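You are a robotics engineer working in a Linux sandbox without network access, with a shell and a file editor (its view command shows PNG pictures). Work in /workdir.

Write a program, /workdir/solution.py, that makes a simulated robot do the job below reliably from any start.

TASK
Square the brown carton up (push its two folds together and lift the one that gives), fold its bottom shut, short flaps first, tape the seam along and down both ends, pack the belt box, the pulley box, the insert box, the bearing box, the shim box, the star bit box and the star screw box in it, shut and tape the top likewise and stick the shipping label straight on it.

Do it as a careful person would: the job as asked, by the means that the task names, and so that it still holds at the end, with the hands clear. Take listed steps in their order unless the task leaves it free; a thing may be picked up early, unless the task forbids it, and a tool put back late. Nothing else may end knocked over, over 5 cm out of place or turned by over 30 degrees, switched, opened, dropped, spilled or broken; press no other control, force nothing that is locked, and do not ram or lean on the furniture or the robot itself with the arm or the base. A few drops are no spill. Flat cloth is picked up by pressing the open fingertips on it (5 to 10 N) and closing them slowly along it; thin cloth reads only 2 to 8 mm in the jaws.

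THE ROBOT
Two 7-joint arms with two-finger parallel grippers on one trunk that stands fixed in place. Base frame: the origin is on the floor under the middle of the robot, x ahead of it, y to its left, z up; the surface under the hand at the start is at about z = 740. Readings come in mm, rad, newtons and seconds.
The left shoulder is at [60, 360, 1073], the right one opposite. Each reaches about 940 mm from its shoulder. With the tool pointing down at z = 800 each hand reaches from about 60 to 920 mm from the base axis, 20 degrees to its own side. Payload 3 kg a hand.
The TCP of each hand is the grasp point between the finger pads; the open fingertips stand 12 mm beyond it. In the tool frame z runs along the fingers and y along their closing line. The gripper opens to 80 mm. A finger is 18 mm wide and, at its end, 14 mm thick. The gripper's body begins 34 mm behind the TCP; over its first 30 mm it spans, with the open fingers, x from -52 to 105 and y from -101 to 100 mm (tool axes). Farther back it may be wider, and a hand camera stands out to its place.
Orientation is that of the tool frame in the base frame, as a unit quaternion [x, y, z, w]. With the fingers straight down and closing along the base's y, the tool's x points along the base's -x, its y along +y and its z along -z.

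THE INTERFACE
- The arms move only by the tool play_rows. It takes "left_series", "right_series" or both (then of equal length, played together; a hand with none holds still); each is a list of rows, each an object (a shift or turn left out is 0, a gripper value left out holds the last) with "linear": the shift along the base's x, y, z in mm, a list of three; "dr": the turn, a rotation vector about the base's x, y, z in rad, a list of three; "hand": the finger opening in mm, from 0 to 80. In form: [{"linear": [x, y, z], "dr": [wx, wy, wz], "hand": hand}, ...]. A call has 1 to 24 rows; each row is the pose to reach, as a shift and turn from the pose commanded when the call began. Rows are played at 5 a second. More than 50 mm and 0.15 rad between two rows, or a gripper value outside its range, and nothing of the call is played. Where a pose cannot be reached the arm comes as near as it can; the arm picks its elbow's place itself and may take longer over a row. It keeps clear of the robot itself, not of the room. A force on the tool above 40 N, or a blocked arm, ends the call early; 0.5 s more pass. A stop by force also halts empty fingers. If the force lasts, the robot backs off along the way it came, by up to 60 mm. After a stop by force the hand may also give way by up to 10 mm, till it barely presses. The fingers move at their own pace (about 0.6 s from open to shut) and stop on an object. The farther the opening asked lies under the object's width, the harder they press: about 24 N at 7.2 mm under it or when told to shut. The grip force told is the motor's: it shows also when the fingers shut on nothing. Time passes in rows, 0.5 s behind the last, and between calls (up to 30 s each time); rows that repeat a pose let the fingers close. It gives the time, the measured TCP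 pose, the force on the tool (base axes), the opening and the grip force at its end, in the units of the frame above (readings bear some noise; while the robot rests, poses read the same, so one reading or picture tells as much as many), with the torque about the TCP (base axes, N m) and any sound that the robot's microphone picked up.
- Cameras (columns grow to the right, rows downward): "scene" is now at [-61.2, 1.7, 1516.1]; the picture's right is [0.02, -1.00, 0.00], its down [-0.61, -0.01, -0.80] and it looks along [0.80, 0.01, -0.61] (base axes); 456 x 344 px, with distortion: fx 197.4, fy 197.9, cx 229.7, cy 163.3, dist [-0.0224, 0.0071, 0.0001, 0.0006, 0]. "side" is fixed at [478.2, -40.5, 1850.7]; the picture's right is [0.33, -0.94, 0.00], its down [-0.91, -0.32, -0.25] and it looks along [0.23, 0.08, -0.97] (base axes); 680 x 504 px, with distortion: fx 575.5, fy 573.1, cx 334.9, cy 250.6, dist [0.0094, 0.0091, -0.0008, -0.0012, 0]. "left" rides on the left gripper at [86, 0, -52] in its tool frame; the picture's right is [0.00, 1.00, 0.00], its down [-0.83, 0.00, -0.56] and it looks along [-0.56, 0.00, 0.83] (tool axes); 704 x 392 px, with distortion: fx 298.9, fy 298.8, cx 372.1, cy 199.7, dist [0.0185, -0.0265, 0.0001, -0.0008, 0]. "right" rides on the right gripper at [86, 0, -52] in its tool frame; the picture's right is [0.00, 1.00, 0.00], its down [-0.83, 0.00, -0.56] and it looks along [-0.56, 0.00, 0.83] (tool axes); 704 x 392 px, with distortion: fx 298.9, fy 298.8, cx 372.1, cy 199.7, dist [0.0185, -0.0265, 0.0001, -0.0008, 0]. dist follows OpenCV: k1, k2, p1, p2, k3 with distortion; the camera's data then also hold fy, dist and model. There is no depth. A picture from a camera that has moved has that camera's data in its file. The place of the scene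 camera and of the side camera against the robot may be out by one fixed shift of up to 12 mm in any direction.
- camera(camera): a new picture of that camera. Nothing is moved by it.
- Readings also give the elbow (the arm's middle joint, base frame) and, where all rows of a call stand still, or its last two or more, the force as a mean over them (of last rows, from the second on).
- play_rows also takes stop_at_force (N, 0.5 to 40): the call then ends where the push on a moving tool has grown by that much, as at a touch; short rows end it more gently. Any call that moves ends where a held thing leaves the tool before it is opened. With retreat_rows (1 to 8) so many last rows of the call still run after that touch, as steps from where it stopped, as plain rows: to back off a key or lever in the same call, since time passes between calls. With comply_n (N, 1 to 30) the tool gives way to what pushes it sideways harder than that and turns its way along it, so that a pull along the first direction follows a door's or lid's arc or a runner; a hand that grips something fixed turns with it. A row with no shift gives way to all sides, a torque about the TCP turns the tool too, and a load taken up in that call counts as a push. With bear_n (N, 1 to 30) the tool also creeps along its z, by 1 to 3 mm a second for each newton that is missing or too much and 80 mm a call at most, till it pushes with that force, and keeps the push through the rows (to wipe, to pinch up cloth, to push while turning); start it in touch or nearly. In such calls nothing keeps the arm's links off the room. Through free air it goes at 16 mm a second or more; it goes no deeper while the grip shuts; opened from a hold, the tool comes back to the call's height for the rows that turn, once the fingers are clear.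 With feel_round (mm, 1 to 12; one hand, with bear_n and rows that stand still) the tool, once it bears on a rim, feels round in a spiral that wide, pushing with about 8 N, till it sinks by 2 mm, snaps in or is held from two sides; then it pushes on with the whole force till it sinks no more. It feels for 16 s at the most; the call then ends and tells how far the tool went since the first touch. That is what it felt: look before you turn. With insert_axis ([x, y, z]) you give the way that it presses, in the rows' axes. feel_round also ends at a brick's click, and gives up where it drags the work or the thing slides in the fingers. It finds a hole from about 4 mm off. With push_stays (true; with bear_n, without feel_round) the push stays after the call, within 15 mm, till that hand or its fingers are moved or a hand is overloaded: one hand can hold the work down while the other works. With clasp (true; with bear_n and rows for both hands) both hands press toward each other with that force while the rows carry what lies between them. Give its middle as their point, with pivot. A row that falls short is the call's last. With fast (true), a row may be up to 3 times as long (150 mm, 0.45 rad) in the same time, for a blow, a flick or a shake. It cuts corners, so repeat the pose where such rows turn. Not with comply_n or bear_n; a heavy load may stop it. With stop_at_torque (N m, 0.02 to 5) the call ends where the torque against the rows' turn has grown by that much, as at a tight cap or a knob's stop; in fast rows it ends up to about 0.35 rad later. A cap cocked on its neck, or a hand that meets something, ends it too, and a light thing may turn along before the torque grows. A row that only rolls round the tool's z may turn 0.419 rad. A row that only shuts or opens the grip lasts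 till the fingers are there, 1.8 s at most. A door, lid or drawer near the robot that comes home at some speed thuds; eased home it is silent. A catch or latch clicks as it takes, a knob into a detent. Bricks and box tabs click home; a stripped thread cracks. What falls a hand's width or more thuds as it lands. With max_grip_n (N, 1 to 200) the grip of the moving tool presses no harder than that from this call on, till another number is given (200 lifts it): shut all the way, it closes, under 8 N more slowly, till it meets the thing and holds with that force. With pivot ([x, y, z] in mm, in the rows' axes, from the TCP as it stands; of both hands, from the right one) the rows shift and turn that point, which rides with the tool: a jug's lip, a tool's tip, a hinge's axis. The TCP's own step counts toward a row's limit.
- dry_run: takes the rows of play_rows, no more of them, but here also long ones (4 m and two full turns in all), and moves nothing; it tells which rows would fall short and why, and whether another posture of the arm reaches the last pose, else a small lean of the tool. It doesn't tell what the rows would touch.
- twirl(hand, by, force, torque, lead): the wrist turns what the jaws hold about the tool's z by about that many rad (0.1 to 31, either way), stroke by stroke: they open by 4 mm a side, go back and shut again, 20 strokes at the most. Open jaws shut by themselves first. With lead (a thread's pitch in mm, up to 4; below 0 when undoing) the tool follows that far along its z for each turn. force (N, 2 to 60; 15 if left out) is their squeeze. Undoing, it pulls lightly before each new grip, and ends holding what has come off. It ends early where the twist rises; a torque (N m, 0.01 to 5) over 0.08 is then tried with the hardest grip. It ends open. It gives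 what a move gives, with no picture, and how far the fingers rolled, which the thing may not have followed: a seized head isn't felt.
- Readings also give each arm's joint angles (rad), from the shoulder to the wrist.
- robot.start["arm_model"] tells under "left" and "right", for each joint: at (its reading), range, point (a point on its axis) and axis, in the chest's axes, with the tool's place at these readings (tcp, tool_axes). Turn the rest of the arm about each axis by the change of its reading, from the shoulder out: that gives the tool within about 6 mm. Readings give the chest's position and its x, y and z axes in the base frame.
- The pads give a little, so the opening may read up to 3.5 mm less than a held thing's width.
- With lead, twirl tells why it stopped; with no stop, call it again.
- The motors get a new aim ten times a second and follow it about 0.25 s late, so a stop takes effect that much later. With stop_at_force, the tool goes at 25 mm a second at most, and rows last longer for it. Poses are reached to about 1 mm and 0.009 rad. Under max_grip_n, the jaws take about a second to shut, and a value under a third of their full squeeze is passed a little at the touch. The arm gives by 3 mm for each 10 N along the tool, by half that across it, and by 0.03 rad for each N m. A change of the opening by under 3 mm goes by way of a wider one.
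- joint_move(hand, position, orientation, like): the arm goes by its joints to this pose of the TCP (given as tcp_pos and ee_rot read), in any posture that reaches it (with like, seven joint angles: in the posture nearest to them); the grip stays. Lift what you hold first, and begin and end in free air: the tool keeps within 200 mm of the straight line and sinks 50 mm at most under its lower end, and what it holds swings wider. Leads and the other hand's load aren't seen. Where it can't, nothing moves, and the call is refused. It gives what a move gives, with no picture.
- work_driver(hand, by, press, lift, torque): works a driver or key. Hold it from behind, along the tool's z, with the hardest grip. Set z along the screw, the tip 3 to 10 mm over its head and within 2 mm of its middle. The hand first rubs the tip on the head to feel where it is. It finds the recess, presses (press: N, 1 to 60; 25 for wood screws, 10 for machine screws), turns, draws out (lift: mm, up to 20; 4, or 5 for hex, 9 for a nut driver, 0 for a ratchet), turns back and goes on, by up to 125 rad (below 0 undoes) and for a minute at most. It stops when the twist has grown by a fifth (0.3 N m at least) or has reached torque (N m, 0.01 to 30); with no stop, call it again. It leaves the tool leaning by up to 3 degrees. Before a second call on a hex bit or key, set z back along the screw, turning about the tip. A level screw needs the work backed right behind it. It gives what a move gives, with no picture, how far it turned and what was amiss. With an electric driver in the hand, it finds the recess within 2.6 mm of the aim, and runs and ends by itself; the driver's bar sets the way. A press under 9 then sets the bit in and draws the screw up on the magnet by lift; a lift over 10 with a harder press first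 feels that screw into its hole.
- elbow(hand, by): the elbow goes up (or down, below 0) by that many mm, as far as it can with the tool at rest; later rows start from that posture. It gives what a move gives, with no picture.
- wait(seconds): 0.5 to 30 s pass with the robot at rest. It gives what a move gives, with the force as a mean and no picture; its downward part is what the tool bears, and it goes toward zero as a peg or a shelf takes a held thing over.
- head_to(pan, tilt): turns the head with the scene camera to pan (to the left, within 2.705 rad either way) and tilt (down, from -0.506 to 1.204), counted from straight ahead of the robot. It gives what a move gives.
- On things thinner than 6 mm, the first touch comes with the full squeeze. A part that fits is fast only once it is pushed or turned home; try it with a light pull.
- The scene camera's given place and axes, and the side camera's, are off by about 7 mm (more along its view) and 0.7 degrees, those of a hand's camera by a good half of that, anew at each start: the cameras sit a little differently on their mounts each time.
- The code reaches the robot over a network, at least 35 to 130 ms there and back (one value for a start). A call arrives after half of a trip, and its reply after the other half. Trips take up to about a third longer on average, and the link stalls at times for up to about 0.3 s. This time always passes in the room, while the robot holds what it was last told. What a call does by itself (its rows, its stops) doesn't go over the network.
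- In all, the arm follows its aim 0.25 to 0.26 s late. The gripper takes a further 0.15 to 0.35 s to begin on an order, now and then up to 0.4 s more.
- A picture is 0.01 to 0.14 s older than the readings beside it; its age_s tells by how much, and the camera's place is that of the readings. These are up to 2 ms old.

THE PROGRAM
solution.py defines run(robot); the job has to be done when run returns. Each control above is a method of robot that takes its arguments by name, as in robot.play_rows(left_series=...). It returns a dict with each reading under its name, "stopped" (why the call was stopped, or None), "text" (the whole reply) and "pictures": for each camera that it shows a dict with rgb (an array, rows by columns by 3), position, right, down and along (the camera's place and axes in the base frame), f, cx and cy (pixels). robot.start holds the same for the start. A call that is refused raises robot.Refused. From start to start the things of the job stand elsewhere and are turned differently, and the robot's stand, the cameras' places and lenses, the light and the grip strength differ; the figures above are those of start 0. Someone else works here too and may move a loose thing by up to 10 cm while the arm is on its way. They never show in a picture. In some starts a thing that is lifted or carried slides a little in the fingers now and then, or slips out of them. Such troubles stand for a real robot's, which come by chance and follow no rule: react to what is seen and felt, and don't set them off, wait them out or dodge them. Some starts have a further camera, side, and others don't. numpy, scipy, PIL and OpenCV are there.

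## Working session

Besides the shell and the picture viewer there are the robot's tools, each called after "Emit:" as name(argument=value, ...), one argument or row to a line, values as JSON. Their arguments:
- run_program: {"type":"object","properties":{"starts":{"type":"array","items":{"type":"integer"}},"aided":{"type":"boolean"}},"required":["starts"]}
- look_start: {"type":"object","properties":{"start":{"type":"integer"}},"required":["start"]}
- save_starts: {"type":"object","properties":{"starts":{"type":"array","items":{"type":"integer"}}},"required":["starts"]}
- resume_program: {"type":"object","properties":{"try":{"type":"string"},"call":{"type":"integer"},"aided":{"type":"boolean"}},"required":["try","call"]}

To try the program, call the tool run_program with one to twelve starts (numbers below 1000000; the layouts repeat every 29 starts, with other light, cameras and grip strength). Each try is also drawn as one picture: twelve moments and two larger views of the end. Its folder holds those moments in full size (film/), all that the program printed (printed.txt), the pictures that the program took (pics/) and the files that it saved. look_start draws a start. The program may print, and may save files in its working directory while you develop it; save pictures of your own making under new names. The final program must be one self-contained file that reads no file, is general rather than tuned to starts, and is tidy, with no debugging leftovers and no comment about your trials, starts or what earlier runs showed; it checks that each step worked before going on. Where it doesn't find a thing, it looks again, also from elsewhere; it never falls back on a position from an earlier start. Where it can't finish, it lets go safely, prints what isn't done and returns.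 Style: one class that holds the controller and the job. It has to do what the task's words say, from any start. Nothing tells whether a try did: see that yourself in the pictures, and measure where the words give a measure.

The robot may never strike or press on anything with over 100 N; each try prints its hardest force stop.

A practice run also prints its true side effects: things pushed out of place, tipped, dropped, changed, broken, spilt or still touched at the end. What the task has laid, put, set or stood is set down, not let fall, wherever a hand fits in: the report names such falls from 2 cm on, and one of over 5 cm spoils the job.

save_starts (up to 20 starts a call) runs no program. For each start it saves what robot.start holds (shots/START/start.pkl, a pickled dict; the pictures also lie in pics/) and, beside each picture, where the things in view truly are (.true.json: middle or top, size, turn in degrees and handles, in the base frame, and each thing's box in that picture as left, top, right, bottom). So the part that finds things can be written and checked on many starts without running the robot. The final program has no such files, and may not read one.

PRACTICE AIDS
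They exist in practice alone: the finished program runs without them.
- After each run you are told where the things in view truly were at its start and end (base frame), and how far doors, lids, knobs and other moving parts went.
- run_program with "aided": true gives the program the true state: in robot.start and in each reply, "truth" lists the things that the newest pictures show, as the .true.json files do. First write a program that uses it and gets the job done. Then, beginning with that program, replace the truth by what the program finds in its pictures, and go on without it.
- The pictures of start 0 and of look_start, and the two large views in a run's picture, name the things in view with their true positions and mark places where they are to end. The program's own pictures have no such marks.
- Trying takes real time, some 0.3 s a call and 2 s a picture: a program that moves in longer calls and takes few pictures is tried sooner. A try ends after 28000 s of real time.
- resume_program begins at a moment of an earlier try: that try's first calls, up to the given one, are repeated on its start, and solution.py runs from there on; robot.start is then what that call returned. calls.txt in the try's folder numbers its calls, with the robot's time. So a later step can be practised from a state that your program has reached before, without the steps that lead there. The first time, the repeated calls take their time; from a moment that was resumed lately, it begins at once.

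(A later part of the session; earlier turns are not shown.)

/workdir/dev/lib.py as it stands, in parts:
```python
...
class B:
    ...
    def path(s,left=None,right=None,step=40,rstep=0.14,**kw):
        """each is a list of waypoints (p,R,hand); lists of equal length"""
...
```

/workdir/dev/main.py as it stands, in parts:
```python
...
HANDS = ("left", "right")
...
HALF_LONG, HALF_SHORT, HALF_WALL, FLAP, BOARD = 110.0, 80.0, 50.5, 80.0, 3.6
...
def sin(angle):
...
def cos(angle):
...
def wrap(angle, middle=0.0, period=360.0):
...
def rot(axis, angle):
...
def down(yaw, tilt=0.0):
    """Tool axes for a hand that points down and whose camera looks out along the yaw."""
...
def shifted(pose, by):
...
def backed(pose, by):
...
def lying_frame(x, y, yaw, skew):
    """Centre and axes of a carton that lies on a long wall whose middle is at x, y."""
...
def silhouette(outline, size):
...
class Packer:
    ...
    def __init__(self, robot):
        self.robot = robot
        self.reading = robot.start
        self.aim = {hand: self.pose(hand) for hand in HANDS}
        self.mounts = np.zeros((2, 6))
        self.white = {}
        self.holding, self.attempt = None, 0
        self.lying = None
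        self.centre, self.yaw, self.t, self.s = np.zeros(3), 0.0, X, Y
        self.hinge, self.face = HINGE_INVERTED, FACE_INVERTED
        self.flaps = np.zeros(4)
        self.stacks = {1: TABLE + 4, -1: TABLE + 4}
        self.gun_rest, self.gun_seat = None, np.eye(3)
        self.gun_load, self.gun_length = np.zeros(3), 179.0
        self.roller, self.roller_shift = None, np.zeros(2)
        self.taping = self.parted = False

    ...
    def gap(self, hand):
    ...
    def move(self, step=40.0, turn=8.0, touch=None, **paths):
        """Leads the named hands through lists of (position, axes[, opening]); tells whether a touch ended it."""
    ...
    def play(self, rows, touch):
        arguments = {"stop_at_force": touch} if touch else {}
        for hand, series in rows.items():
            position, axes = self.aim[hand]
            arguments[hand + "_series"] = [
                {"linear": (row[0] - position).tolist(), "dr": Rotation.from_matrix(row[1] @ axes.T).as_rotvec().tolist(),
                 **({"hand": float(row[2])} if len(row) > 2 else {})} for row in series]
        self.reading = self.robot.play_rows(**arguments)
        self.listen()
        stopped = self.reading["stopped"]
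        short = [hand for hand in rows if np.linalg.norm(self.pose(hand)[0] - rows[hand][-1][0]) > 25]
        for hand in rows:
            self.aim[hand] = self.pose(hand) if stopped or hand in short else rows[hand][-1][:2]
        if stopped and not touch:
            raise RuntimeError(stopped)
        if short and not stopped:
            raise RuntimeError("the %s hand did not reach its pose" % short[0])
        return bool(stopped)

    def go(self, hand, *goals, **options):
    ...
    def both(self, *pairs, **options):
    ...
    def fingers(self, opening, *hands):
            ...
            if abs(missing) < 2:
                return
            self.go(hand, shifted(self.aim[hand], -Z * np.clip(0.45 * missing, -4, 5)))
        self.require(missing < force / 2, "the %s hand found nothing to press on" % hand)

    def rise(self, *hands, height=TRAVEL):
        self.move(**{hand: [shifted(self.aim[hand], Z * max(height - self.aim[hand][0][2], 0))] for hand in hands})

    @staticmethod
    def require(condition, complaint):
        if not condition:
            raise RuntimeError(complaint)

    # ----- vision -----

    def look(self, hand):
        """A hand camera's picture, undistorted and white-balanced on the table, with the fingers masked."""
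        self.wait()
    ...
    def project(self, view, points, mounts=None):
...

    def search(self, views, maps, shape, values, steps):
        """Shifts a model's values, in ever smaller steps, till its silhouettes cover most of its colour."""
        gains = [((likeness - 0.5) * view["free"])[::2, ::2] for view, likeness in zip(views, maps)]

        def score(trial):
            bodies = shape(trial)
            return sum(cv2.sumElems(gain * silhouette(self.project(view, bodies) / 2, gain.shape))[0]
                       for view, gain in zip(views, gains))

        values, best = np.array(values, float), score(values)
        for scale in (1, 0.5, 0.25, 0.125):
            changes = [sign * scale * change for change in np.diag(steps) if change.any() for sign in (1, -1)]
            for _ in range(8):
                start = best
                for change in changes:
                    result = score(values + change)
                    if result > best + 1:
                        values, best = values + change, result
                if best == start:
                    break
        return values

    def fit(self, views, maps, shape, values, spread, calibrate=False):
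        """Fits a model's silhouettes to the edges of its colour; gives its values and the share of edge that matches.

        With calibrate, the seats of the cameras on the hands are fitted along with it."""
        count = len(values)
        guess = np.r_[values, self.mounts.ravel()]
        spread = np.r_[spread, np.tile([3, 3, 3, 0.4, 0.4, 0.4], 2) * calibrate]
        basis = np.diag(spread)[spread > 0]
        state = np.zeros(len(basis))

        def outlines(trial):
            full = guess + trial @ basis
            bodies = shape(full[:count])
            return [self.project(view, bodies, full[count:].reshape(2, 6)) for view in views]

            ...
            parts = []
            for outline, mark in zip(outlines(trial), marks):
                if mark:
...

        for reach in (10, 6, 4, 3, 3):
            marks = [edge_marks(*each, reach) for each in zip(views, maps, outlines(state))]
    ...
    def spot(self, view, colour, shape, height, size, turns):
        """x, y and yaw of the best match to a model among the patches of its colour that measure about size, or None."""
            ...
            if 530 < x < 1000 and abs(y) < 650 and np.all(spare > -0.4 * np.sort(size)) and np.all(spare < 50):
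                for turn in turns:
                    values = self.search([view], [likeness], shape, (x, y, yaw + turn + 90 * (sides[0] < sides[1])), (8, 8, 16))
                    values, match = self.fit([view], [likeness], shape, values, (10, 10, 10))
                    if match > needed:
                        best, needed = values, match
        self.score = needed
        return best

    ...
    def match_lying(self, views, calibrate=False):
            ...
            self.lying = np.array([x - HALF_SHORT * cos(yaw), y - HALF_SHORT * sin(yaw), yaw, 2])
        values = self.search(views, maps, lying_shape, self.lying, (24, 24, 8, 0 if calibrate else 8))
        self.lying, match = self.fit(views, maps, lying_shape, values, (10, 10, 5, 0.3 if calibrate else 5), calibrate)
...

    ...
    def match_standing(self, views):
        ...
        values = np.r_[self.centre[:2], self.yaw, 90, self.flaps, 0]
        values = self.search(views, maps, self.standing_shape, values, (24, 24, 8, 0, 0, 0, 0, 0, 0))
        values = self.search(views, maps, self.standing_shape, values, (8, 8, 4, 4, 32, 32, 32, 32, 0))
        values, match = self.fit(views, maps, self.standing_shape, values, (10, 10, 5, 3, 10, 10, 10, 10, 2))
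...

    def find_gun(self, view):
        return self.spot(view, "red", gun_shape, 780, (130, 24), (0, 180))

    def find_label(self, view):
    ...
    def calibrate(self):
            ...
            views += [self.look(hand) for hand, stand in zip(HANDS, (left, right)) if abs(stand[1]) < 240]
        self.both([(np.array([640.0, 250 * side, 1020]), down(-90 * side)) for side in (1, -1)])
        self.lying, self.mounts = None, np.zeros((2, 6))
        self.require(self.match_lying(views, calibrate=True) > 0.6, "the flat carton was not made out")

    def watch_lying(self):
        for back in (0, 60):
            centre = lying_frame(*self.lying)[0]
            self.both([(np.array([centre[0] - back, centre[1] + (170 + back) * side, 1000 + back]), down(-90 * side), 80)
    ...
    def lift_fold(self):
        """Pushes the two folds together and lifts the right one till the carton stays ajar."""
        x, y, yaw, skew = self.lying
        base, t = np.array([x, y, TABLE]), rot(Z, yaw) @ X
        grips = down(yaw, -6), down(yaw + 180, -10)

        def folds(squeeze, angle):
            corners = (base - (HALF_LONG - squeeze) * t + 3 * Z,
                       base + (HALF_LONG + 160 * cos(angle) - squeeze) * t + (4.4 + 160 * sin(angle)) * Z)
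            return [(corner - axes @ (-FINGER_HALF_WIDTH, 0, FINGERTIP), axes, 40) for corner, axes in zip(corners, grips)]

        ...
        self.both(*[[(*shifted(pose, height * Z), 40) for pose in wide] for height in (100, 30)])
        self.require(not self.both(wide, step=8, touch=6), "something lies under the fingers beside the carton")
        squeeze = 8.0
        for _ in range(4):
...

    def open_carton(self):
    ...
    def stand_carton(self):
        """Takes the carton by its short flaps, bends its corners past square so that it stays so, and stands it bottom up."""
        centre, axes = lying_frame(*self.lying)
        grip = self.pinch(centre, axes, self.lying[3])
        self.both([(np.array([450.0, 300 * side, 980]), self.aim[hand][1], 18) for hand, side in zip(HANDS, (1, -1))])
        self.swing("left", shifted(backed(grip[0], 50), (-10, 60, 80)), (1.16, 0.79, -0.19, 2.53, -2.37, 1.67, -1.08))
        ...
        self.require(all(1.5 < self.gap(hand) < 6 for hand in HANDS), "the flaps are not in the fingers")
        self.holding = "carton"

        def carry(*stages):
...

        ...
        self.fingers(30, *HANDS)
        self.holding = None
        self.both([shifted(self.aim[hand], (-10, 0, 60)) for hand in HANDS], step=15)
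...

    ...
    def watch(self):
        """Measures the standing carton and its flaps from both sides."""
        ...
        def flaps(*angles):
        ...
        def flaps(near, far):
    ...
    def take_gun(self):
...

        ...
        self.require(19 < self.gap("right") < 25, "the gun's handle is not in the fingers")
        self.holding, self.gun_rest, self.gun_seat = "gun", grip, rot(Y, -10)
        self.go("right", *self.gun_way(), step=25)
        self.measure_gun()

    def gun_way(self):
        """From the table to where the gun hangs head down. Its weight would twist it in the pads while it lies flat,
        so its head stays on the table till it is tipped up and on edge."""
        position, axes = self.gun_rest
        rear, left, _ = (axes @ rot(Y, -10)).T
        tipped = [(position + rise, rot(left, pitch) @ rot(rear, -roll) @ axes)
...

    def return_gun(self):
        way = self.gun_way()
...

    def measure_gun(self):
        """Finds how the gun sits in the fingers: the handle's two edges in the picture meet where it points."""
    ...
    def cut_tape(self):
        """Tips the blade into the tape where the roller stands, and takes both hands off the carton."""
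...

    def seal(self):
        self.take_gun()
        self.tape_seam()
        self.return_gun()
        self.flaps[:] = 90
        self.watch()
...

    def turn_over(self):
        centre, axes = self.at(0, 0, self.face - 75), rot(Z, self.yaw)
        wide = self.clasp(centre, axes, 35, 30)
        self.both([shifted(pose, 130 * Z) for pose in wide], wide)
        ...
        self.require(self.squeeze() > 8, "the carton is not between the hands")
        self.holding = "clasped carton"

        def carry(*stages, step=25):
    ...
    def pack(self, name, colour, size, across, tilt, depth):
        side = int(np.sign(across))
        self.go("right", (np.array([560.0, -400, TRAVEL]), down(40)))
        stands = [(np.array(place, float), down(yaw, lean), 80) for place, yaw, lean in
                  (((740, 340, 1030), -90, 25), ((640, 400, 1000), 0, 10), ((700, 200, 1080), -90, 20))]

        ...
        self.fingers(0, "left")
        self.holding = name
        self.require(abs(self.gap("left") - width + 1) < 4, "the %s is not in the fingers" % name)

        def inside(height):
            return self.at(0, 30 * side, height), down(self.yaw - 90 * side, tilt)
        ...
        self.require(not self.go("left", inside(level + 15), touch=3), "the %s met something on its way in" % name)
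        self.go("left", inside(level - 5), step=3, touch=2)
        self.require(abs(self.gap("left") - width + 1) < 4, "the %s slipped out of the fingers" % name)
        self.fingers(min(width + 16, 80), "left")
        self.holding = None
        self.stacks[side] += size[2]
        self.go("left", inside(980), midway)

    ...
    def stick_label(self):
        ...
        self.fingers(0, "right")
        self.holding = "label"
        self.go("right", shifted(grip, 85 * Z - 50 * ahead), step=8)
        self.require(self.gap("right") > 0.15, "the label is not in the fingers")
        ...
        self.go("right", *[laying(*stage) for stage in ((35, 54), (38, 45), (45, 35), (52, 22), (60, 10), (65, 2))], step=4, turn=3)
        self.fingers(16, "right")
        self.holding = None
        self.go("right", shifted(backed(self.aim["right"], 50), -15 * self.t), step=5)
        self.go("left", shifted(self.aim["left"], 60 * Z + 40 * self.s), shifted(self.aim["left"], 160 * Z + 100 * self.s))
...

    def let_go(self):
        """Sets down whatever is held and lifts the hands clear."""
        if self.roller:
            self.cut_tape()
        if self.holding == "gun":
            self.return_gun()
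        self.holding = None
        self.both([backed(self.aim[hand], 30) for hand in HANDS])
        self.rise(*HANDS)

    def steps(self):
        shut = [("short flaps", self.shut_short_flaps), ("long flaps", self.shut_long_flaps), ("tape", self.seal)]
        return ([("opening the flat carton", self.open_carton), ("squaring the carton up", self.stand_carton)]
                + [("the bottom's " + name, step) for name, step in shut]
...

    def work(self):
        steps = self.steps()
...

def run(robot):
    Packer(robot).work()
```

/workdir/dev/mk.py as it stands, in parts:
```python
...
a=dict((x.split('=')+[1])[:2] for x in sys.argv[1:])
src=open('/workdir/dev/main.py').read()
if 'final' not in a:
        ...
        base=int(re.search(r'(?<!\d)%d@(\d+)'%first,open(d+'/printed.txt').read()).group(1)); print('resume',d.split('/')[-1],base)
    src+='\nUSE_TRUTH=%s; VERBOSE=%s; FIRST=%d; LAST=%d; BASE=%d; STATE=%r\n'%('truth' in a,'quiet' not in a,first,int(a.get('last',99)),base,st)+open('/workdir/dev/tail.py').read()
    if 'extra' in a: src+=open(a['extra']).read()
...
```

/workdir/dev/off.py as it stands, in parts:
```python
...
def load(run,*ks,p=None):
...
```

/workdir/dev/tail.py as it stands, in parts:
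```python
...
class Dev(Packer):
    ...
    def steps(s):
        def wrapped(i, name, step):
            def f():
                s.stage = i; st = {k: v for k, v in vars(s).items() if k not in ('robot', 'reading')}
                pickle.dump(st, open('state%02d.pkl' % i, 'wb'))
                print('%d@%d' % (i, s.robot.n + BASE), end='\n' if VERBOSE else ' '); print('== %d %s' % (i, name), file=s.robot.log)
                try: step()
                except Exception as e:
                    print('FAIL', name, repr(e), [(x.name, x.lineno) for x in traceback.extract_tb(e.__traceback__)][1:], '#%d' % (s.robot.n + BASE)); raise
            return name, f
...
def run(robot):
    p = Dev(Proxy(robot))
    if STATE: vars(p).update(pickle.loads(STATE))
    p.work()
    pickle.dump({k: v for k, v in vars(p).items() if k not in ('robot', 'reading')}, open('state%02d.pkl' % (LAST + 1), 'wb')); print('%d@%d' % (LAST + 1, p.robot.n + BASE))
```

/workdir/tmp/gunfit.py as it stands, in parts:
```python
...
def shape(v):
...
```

```bash
cd /workdir && cat dev/off.py && python3 - <<'E'
import pickle,numpy as np
from PIL import Image
ims=[pickle.load(open('runs/076_start%d/v%03d.pkl'%(s,k),'rb'))['picture']['rgb'] for s,k in ((1,23),(1,24),(4,23),(4,24))]
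Image.fromarray(np.vstack([np.hstack(ims[:2]),np.hstack(ims[2:])]).astype('uint8')).save('tmp/m.png')
E
```

```text
import sys,pickle,glob,types
sys.path.insert(0,'/workdir/dev')
from main import *
import main
np.set_printoptions(precision=1,suppress=True,linewidth=200)
def load(run,*ks,p=None):
    d=glob.glob('/workdir/runs/%03d_*'%run)[0] if isinstance(run,int) else run; vs=[]
    for k in ks:
        D=pickle.load(open(d+'/v%03d.pkl'%k,'rb'))
        if p is None:
            p=Packer.__new__(Packer); p.mounts=D['mounts']; p.white=dict(D['white']) if 'white' in D else {h:128*np.exp(t) for h,t in D['tint'].items()}; vars(p).update(D['state']); p.set_carton(*p.centre[:2],p.yaw)
        v=p.develop(D['picture'],D['hand'],D['pose'],D['gap']); v['D']=D; vs.append(v)
    return p,vs
def draw(p,v,bodies,colour=None,scale=2,crop=True,pad=40):
    P=v['D']['picture']; im=cv2.undistort(P['rgb'],v['lens'],np.array(P['dist']))[:,:,::-1].copy()
    if colour: im=np.hstack([im,np.repeat((colour_map(v,colour)*200*(0.4+0.6*v['free']))[...,None],3,2).astype(np.uint8)])
    im=cv2.resize(im,None,fx=scale,fy=scale,interpolation=cv2.INTER_CUBIC); W=704*scale; parts=[im[:,:W].copy()]+([im[:,W:].copy()] if colour else [])
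    if bodies is not None:
        o=(p.project(v,bodies)+0.5)*scale-0.5
        for q in parts:
            for c in o: cv2.polylines(q,[cv2.convexHull(np.round(np.clip(c,-5000,5000)*16).astype(np.int32))],True,(255,255,0),1,cv2.LINE_AA,shift=4)
        if crop:
            a=np.maximum(o.reshape(-1,2).min(0)-pad*scale,0).astype(int); b=(o.reshape(-1,2).max(0)+pad*scale).astype(int); parts=[q[a[1]:b[1],a[0]:b[0]] for q in parts]
    return np.hstack(parts)
def show(ims,cols=1,f='/workdir/tmp/m.png'):
    w=max(i.shape[1] for i in ims); rows=[]
    for r in range(0,len(ims),cols):
        h=max(i.shape[0] for i in ims[r:r+cols]); R=np.zeros((h,w*cols,3),np.uint8)
        for j,i in enumerate(ims[r:r+cols]): R[:i.shape[0],j*w:j*w+i.shape[1]]=i
        rows.append(R)
    cv2.imwrite(f,np.vstack(rows))
```

View /workdir/tmp/m.png

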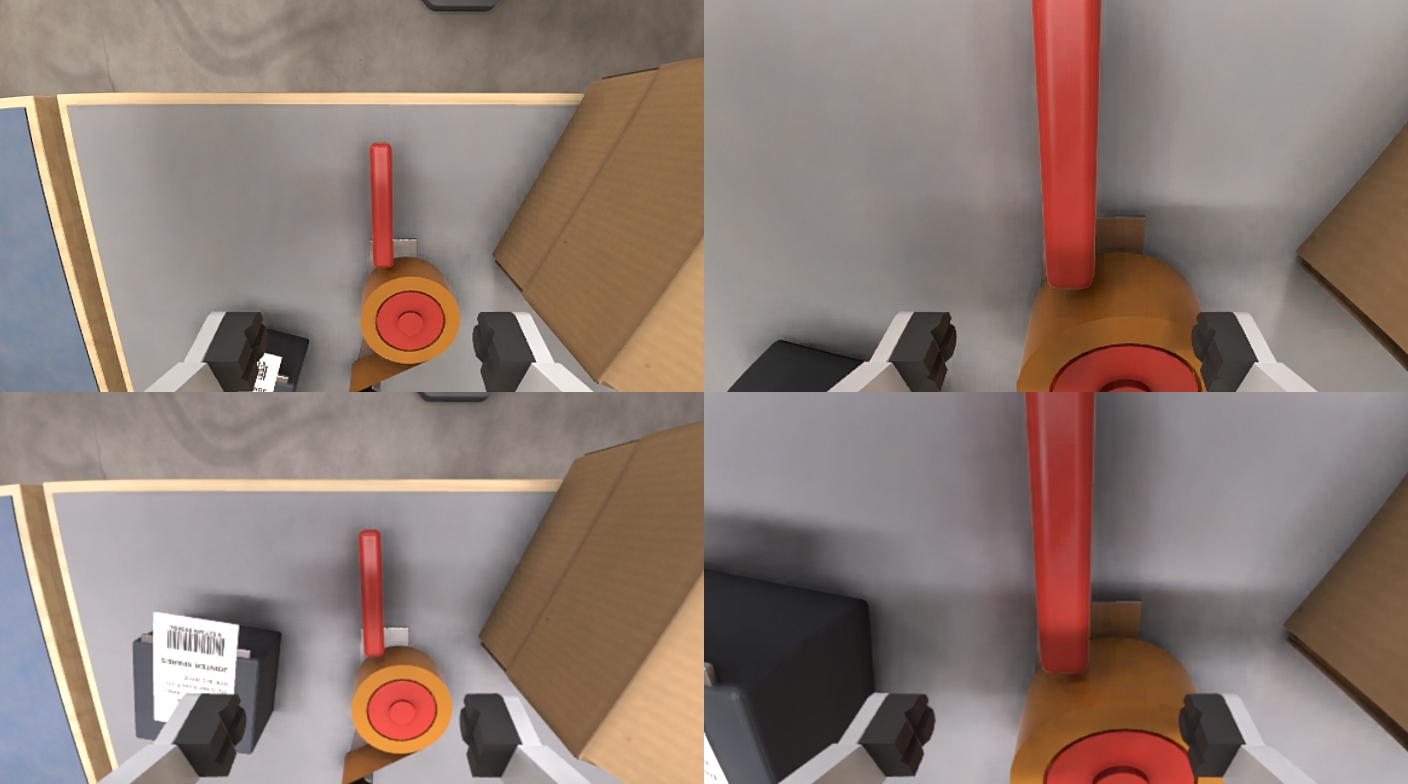

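```bash
cd /workdir && python3 - <<'E'
s=open('dev/main.py').read()
def rep(a,b,n=1):
    global s
    assert s.count(a)>=1,a
    s=s.replace(a,b)
def between(a,b): return s[s.index(a):s.index(b)]
rep(between('    def search(self','    def fit(self'),'''    def search(self, views, maps, shape, starts, steps):
        """Shifts a model's values, in ever smaller steps, till its silhouettes cover most of its colour."""
        gains = [((likeness - 0.5) * view["free"])[::2, ::2] for view, likeness in zip(views, maps)]

        def score(trial):
            bodies = shape(trial)
            return sum(cv2.sumElems(gain * silhouette(self.project(view, bodies) / 2, gain.shape))[0]
                       for view, gain in zip(views, gains))

        def climb(values):
            best = score(values)
            for scale in (1, 0.5, 0.25, 0.125):
                changes = [sign * scale * change for change in np.diag(steps) if change.any() for sign in (1, -1)]
                for _ in range(8):
                    start = best
                    for change in changes:
                        result = score(values + change)
                        if result > best + 1:
                            values, best = values + change, result
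                    if best == start:
                        break
            return values

        return max(map(climb, np.array(starts, float)), key=score)

''')
rep('''                for turn in turns:
                    values = self.search([view], [likeness], shape, (x, y, yaw + turn + 90 * (sides[0] < sides[1])), (8, 8, 16))
                    values, match = self.fit([view], [likeness], shape, values, (10, 10, 10))
                    if match > needed:
                        best, needed = values, match
''','''                starts = [(x, y, yaw + turn + 90 * (sides[0] < sides[1])) for turn in turns]
                values = self.search([view], [likeness], shape, starts, (8, 8, 16))
                values, match = self.fit([view], [likeness], shape, values, (10, 10, 10))
                if match > needed:
                    best, needed = values, match
''')
rep("lying_shape, self.lying, (24","lying_shape, [self.lying], (24")
rep("self.standing_shape, values, (24","self.standing_shape, [values], (24")
rep("self.standing_shape, values, (8, 8","self.standing_shape, [values], (8, 8")
rep('''        return self.spot(view, "red", gun_shape, 780, (130, 24), (0, 180))
''','''        place = self.spot(view, "red", gun_shape, 780, (130, 24), (0, 180))
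        return place if place is not None and abs(wrap(place[2])) < 75 else None
''')
# fold
rep('''        x, y, yaw, skew = self.lying
        base, t''','''        x, y, yaw, skew = *self.lying[:3], max(self.lying[3] - 2.5, 2)
        base, t''')
rep('''(HALF_LONG - squeeze) * t + 3 * Z,
                       base + (HALF_LONG + 160 * cos(angle) - squeeze) * t + (4.4 + 160 * sin(angle)) * Z)''','''(HALF_LONG - squeeze) * t + 3 * Z,
                       base + (HALF_LONG + 160 * cos(angle) - squeeze) * t + (1.5 + 160 * sin(angle)) * Z)''')
rep('''        self.require(not self.both(wide, step=8, touch=6), "something lies under the fingers beside the carton")
''','''        self.require(not self.both([shifted(pose, 4 * Z) for pose in wide], step=8, touch=6), "the fingers met something")
        self.both(wide, step=1)
''')
# held thing bookkeeping
rep('''        if stopped and not touch:
            raise RuntimeError(stopped)
''','''        if stopped and (not touch or "left the tool" in stopped):
            raise RuntimeError(stopped)
''')
rep('''        self.holding, self.attempt = None, 0
''','''        self.held, self.attempt = None, 0
''')
rep('''        self.holding = "carton"
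''','''        self.held = HANDS, []
''')
rep('''        self.holding = "clasped carton"
''','''        self.held = HANDS, []
''')
rep('''        self.holding, self.gun_rest, self.gun_seat = "gun", grip, rot(Y, -10)
        self.go("right", *self.gun_way(), step=25)
''','''        self.gun_seat = rot(Y, -10)
        way = self.gun_way(grip)
        self.held = ("right",), [way[2], way[1], shifted(way[0], 15 * Z), shifted(grip, 15 * Z)]
        self.go("right", *way, step=25)
''')
rep('''    def gun_way(self):''','''    def gun_way(self, grip):''')
rep('''        position, axes = self.gun_rest
''','''        position, axes = grip
''')
rep(between('    def return_gun(self)','    def measure_gun(self)'),'')
rep('''        self.return_gun()
        self.flaps[:] = 90''','''        self.put_back()
        self.flaps[:] = 90''')
rep('''        self.gun_rest, self.gun_seat = None, np.eye(3)
        self.gun_load, self.gun_length = np.zeros(3), 179.0
''','''        self.gun_seat, self.gun_load, self.gun_length = np.eye(3), np.zeros(3), 179.0
''')
rep('''        self.holding = name
        self.require(abs(self.gap("left") - width + 1) < 4, "the %s is not in the fingers" % name)
''','''        self.require(abs(self.gap("left") - width + 1) < 4, "the %s is not in the fingers" % name)
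        self.held = ("left",), [shifted(grip, (-20, 0, 230)), shifted(grip, 20 * Z)]
''')
rep('''        self.go("left", inside(level - 5), step=3, touch=2)
        self.require(abs(self.gap("left") - width + 1) < 4, "the %s slipped out of the fingers" % name)
        self.fingers(min(width + 16, 80), "left")
        self.holding = None
        self.stacks[side] += size[2]
''','''        self.require(self.go("left", inside(level - 35), step=3, touch=2), "the %s found nothing to stand on" % name)
        self.require(abs(self.gap("left") - width + 1) < 4, "the %s slipped out of the fingers" % name)
        self.stacks[side] += size[2] + min(self.aim["left"][0][2] - level, 0)
        self.fingers(min(width + 16, 80), "left")
        self.held = None
''')
rep('''        self.holding = "label"
''','')
rep('''        self.fingers(16, "right")
        self.holding = None
''','''        self.fingers(16, "right")
''')
s=s.replace("self.holding = None","self.held = None")
rep(between('    def let_go(self)','    def steps(self)'),'''    def let_go(self):
        """Sets down whatever is held and lifts the hands clear."""
        if self.roller:
            self.cut_tape()
        if self.held:
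            self.put_back()
        for hand in HANDS:
            if self.reading[hand + "_gripper_force"] > 3 and self.gap(hand) > 0.15:
                self.fingers(min(self.gap(hand) + 16, 80), hand)
        self.both([shifted(backed(self.aim[hand], 20), 20 * Z) for hand in HANDS], step=10)
        self.rise(*HANDS)

''')
rep('''    @staticmethod
    def require(''','''    def put_back(self):
        """Takes what is held back along its way, lowers it till it stands and lets go of it."""
        (hands, way), self.held = self.held, None
        if way:
            self.rise(*hands, height=980)
            self.go(*hands, *way)
        if all(self.gap(hand) > 1 for hand in hands):
            self.move(**{hand: [shifted(self.aim[hand], -Z * (25 if way else 150))] for hand in hands}, step=4, touch=4)
        self.fingers(min(self.gap(hands[0]) + 25, 80), *hands)
        if way:
            self.rise(*hands)

    @staticmethod
    def require(''')
rep(between('    def work(self)','def run(robot)'),'''    def persist(self, step):
        """Tries a step up to four times, letting go in between; gives what went wrong if it never worked."""
        troubles = RuntimeError, self.robot.Refused
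        for self.attempt in range(4):
            try:
                return step()
            except troubles as error:
                problem = error
            try:
                self.let_go()
            except troubles:
                break
        return problem

    def work(self):
        steps = self.steps()
        for index, (_, step) in enumerate(steps):
            problem = self.persist(step)
            if problem:
                print("Stopped: %s. Not done: %s." % (problem, ", ".join(name for name, _ in steps[index:])))
                return
        print("The carton is packed, taped and labelled.")


''')
rep('''        """Takes the carton by its short flaps, bends its corners past square so that it stays so, and stands it bottom up."""
''','''        """Takes the carton by its short flaps, bends its corners past square so that it stays so, and stands it bottom up."""
        if self.attempt:
            self.open_carton()
''')
rep('''    def seal(self):
        self.take_gun()''','''    def seal(self):
        if self.attempt:
            self.watch()
        self.take_gun()''')
rep('''        side = int(np.sign(across))
        self.go("right"''','''        side = int(np.sign(across))
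        if self.attempt:
            self.watch()
        self.go("right"''')
rep('''    def turn_over(self):
''','''    def turn_over(self):
        self.watch()
''')
open('dev/main.py','w').write(s)
t=open('dev/tail.py').read()
t=t.replace("[(x.name, x.lineno) for x in traceback.extract_tb(e.__traceback__)][1:]","[(x.name, x.lineno) for x in traceback.extract_tb(e.__traceback__)][1:-1]")
t=t.replace("""                s.stage = i; st =""","""                s.stage = i
                if s.attempt: print('again', end=' '); print('== again', file=s.robot.log)
                st =""").replace("""                pickle.dump(st, open('state%02d.pkl' % i, 'wb'))
                print('%d@%d' % (i, s.robot.n + BASE),""","""                if not s.attempt: pickle.dump(st, open('state%02d.pkl' % i, 'wb'))
                print('%d@%d' % (i, s.robot.n + BASE),""")
t=t.replace("""    if STATE: vars(p).update(pickle.loads(STATE))""","""    if STATE: vars(p).update(pickle.loads(STATE))
    p.attempt = 0""")
open('dev/tail.py','w').write(t)
E
grep -n "holding\|gun_rest" dev/main.py; cat dev/tb.py; python3 - <<'E'
import sys; sys.path.insert(0,'/workdir/dev')
from off import *
for r in ('runs/076_start1','runs/076_start4'):
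    for k in (23,24):
        p,(v,)=load(r,k); t=v['D']['truth']['red tape gun']; tr=np.r_[np.array(t['centre'][:2]) + (rot(Z, t['yaw'] - 2) @ (-87, -20.3, 0))[:2], t['yaw']]
        print(p.find_gun(v)-tr,p.score)
E
time python3 dev/tb.py 2>&1 | tail -30
```

```text
import sys,json,time; sys.path.insert(0,'/workdir/dev')
from off import *
def shot(i,hand):
    S=pickle.load(open('/workdir/shots/%d/start.pkl'%i,'rb')); p=Packer(types.SimpleNamespace(start=S))
    v=p.develop(S['pictures'][hand],hand,p.pose(hand),80); v['D']=dict(picture=S['pictures'][hand])
    d=json.load(open(glob.glob('/workdir/shots/%d/pics/*%s.true.json'%(i,hand))[0])); d=d if isinstance(d,list) else d['things']
    return p,v,{t['name']:t for t in d}
def test(tag,p,v,T):
    out=[]
    for name,col,size,*_ in BOXES:
        t0=time.time(); r=p.find_box(v,col,size); k=T.get(name)
        e=None if r is None or k is None else np.r_[r[:2]-k['centre'][:2],wrap(r[2]-k['yaw'],0,90 if size[0]==size[1] else 180)]
        out.append('%s %.2f %s'%(col[:3],p.score,'-' if k is None else 'NONE' if e is None else '%.0f,%.0f,%.0f'%tuple(e)))
    print(tag,' | '.join(out),'%.1fs'%(time.time()-t0))
if __name__=='__main__':
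    for k in (39,40,41,44,45):
        p,vs=load(73,k); test(k,p,vs[0],vs[0]['D']['truth'])
    for i in range(12): test(i,*shot(i,'left'))
[ 0.4  3.5 -0.1] 0.9230769230769231
[ 1.2  6.  -0.3] 0.9346938775510204
[ 0.3 -1.3  0.4] 0.9704142011834319
[ 1.7 -2.5  0.4] 0.936
39 bla 0.81 0,0,0 | gre 1.00 0,0,-0 | blu 1.00 0,0,-0 | yel 0.75 1,0,0 | whi 1.00 -1,-0,-0 | ora 1.00 1,-0,-0 | red 1.00 1,-0,-0 0.0s
40 bla 0.87 -1,1,0 | gre 1.00 -0,0,-2 | blu 1.00 0,1,-0 | yel 1.00 1,1,-0 | whi 1.00 -2,-1,0 | ora 1.00 0,-0,-0 | red 1.00 0,0,-0 0.0s
41 bla 0.86 1,2,0 | gre 0.99 1,-0,0 | blu 0.78 1,0,-1 | yel 0.74 2,0,-0 | whi 1.00 -1,0,-0 | ora 1.00 1,-0,-0 | red 1.00 1,0,0 0.0s
44 bla 0.38 NONE | gre 1.00 0,-0,0 | blu 1.00 0,0,-0 | yel 0.75 1,0,1 | whi 1.00 -1,-0,-0 | ora 1.00 1,-0,-0 | red 1.00 1,-0,-0 0.0s
45 bla 0.51 NONE | gre 1.00 1,1,-0 | blu 0.98 2,1,-0 | yel 0.73 3,0,-1 | whi 1.00 0,-0,0 | ora 1.00 1,-0,0 | red 1.00 2,-0,0 0.0s
0 bla 0.64 NONE | gre 1.00 8,-1,-0 | blu 1.00 4,-2,1 | yel 1.00 2,1,-0 | whi 0.73 4,-2,-4 | ora 1.00 6,2,-0 | red 1.00 5,1,0 0.0s
1 bla 0.64 NONE | gre 1.00 -2,-2,-2 | blu 1.00 -3,-0,0 | yel 1.00 -3,0,0 | whi 0.96 -8,-3,-2 | ora 1.00 -3,-1,-0 | red 1.00 -3,-0,-2 0.0s
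2 bla 0.85 0,-1,0 | gre 1.00 4,-2,0 | blu 1.00 1,-1,0 | yel 1.00 1,1,-0 | whi 0.80 6,-0,2 | ora 1.00 4,1,-0 | red 1.00 2,2,0 0.0s
3 bla 0.79 -2,-1,0 | gre 0.70 4,-2,1 | blu 1.00 -1,-2,0 | yel 1.00 -0,-1,0 | whi 1.00 -3,-2,2 | ora 1.00 -0,-1,-0 | red 1.00 0,-2,-0 0.0s
4 bla 0.84 -4,-0,-1 | gre 1.00 -4,-2,-4 | blu 0.97 0,-1,1 | yel 0.98 1,-3,2 | whi 1.00 -6,-3,-2 | ora 1.00 -3,-4,-2 | red 1.00 -1,-4,2 0.0s
5 bla 0.78 -8,-2,-1 | gre 1.00 -7,-4,-2 | blu 1.00 -5,-3,-0 | yel 1.00 -5,-3,-1 | whi 0.72 -14,-6,0 | ora 1.00 -8,-5,1 | red 1.00 -6,-4,-0 0.0s
6 bla 0.82 -3,-1,2 | gre 1.00 -2,-2,-1 | blu 1.00 -2,-3,0 | yel 1.00 -3,-2,-1 | whi 1.00 -6,-2,1 | ora 1.00 -3,-1,0 | red 1.00 -3,-2,0 0.0s
7 bla 0.82 -3,2,-1 | gre 1.00 -3,-1,-3 | blu 1.00 -1,0,-0 | yel 1.00 -0,-1,-1 | whi 1.00 -7,-2,-0 | ora 1.00 -3,-2,-1 | red 1.00 -2,-1,0 0.0s
8 bla 0.66 NONE | gre 0.60 NONE | blu 1.00 4,-6,0 | yel 1.00 4,-5,-0 | whi 0.96 7,-6,-0 | ora 1.00 6,-5,1 | red 1.00 5,-5,-0 0.0s
9 bla 0.58 NONE | gre 1.00 2,-1,-0 | blu 1.00 -0,-1,0 | yel 1.00 -0,1,-0 | whi 0.65 -3,-1,2 | ora 1.00 2,1,0 | red 1.00 1,0,-1 0.0s
10 bla 0.56 NONE | gre 1.00 -2,0,-1 | blu 1.00 1,1,-0 | yel 1.00 2,1,2 | whi 0.96 -8,-2,2 | ora 1.00 -1,-1,0 | red 1.00 1,-0,-0 0.1s
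11 bla 0.82 7,-3,0 | gre 1.00 9,-6,-1 | blu 1.00 7,-5,-0 | yel 1.00 7,-4,-1 | whi 0.81 6,-6,-2 | ora 1.00 9,-5,1 | red 1.00 8,-4,-0 0.0s
real	0m11.002s
user	0m10.749s
sys	0m0.448s
```

```bash
cd /workdir && python3 - <<'E'
s=open('dev/main.py').read()
def rep(a,b,n=1):
    global s
    assert s.count(a)>=1,a
    s=s.replace(a,b)
rep('''        self.both([(np.array([640.0, 250 * side, 1020]), down(-90 * side)) for side in (1, -1)])
        self.lying, self.mounts = None, np.zeros((2, 6))
        self.require(self.match_lying(views, calibrate=True) > 0.6, "the flat carton was not made out")
''','''        self.both([(np.array([640.0, 250 * side, 1020]), down(-90 * side)) for side in (1, -1)])
        self.lying, self.mounts = None, np.zeros((2, 6))
        self.require(self.match_lying(views, calibrate=True) > 0.55, "the flat carton was not made out")
        centre, axes = lying_frame(*self.lying)
        self.both([(centre + axes @ (-180 * side, 100, -120), down(0)) for side in (1, -1)])
        self.match_lying(views + [self.look(hand) for hand in HANDS], calibrate=True)
''')
rep("np.tile([3, 3, 3, 0.4, 0.4, 0.4], 2)","np.tile([3, 3, 5, 0.4, 0.4, 0.4], 2)")
rep("for reach in (10, 6, 4, 3, 3):","for reach in (16,) * calibrate + (10, 6, 4, 3, 3):")
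open('dev/main.py','w').write(s)
E
python3 - <<'E'
import sys; sys.path.insert(0,'/workdir/dev')
from off import *
c,a=lying_frame(670,127,-90,2); print(c+a@(-180,100,-120),c+a@(180,100,-120))
E
python3 dev/mk.py quiet
```

```text
[790.  227.  846.4] [ 790.  -133.   846.4]
```

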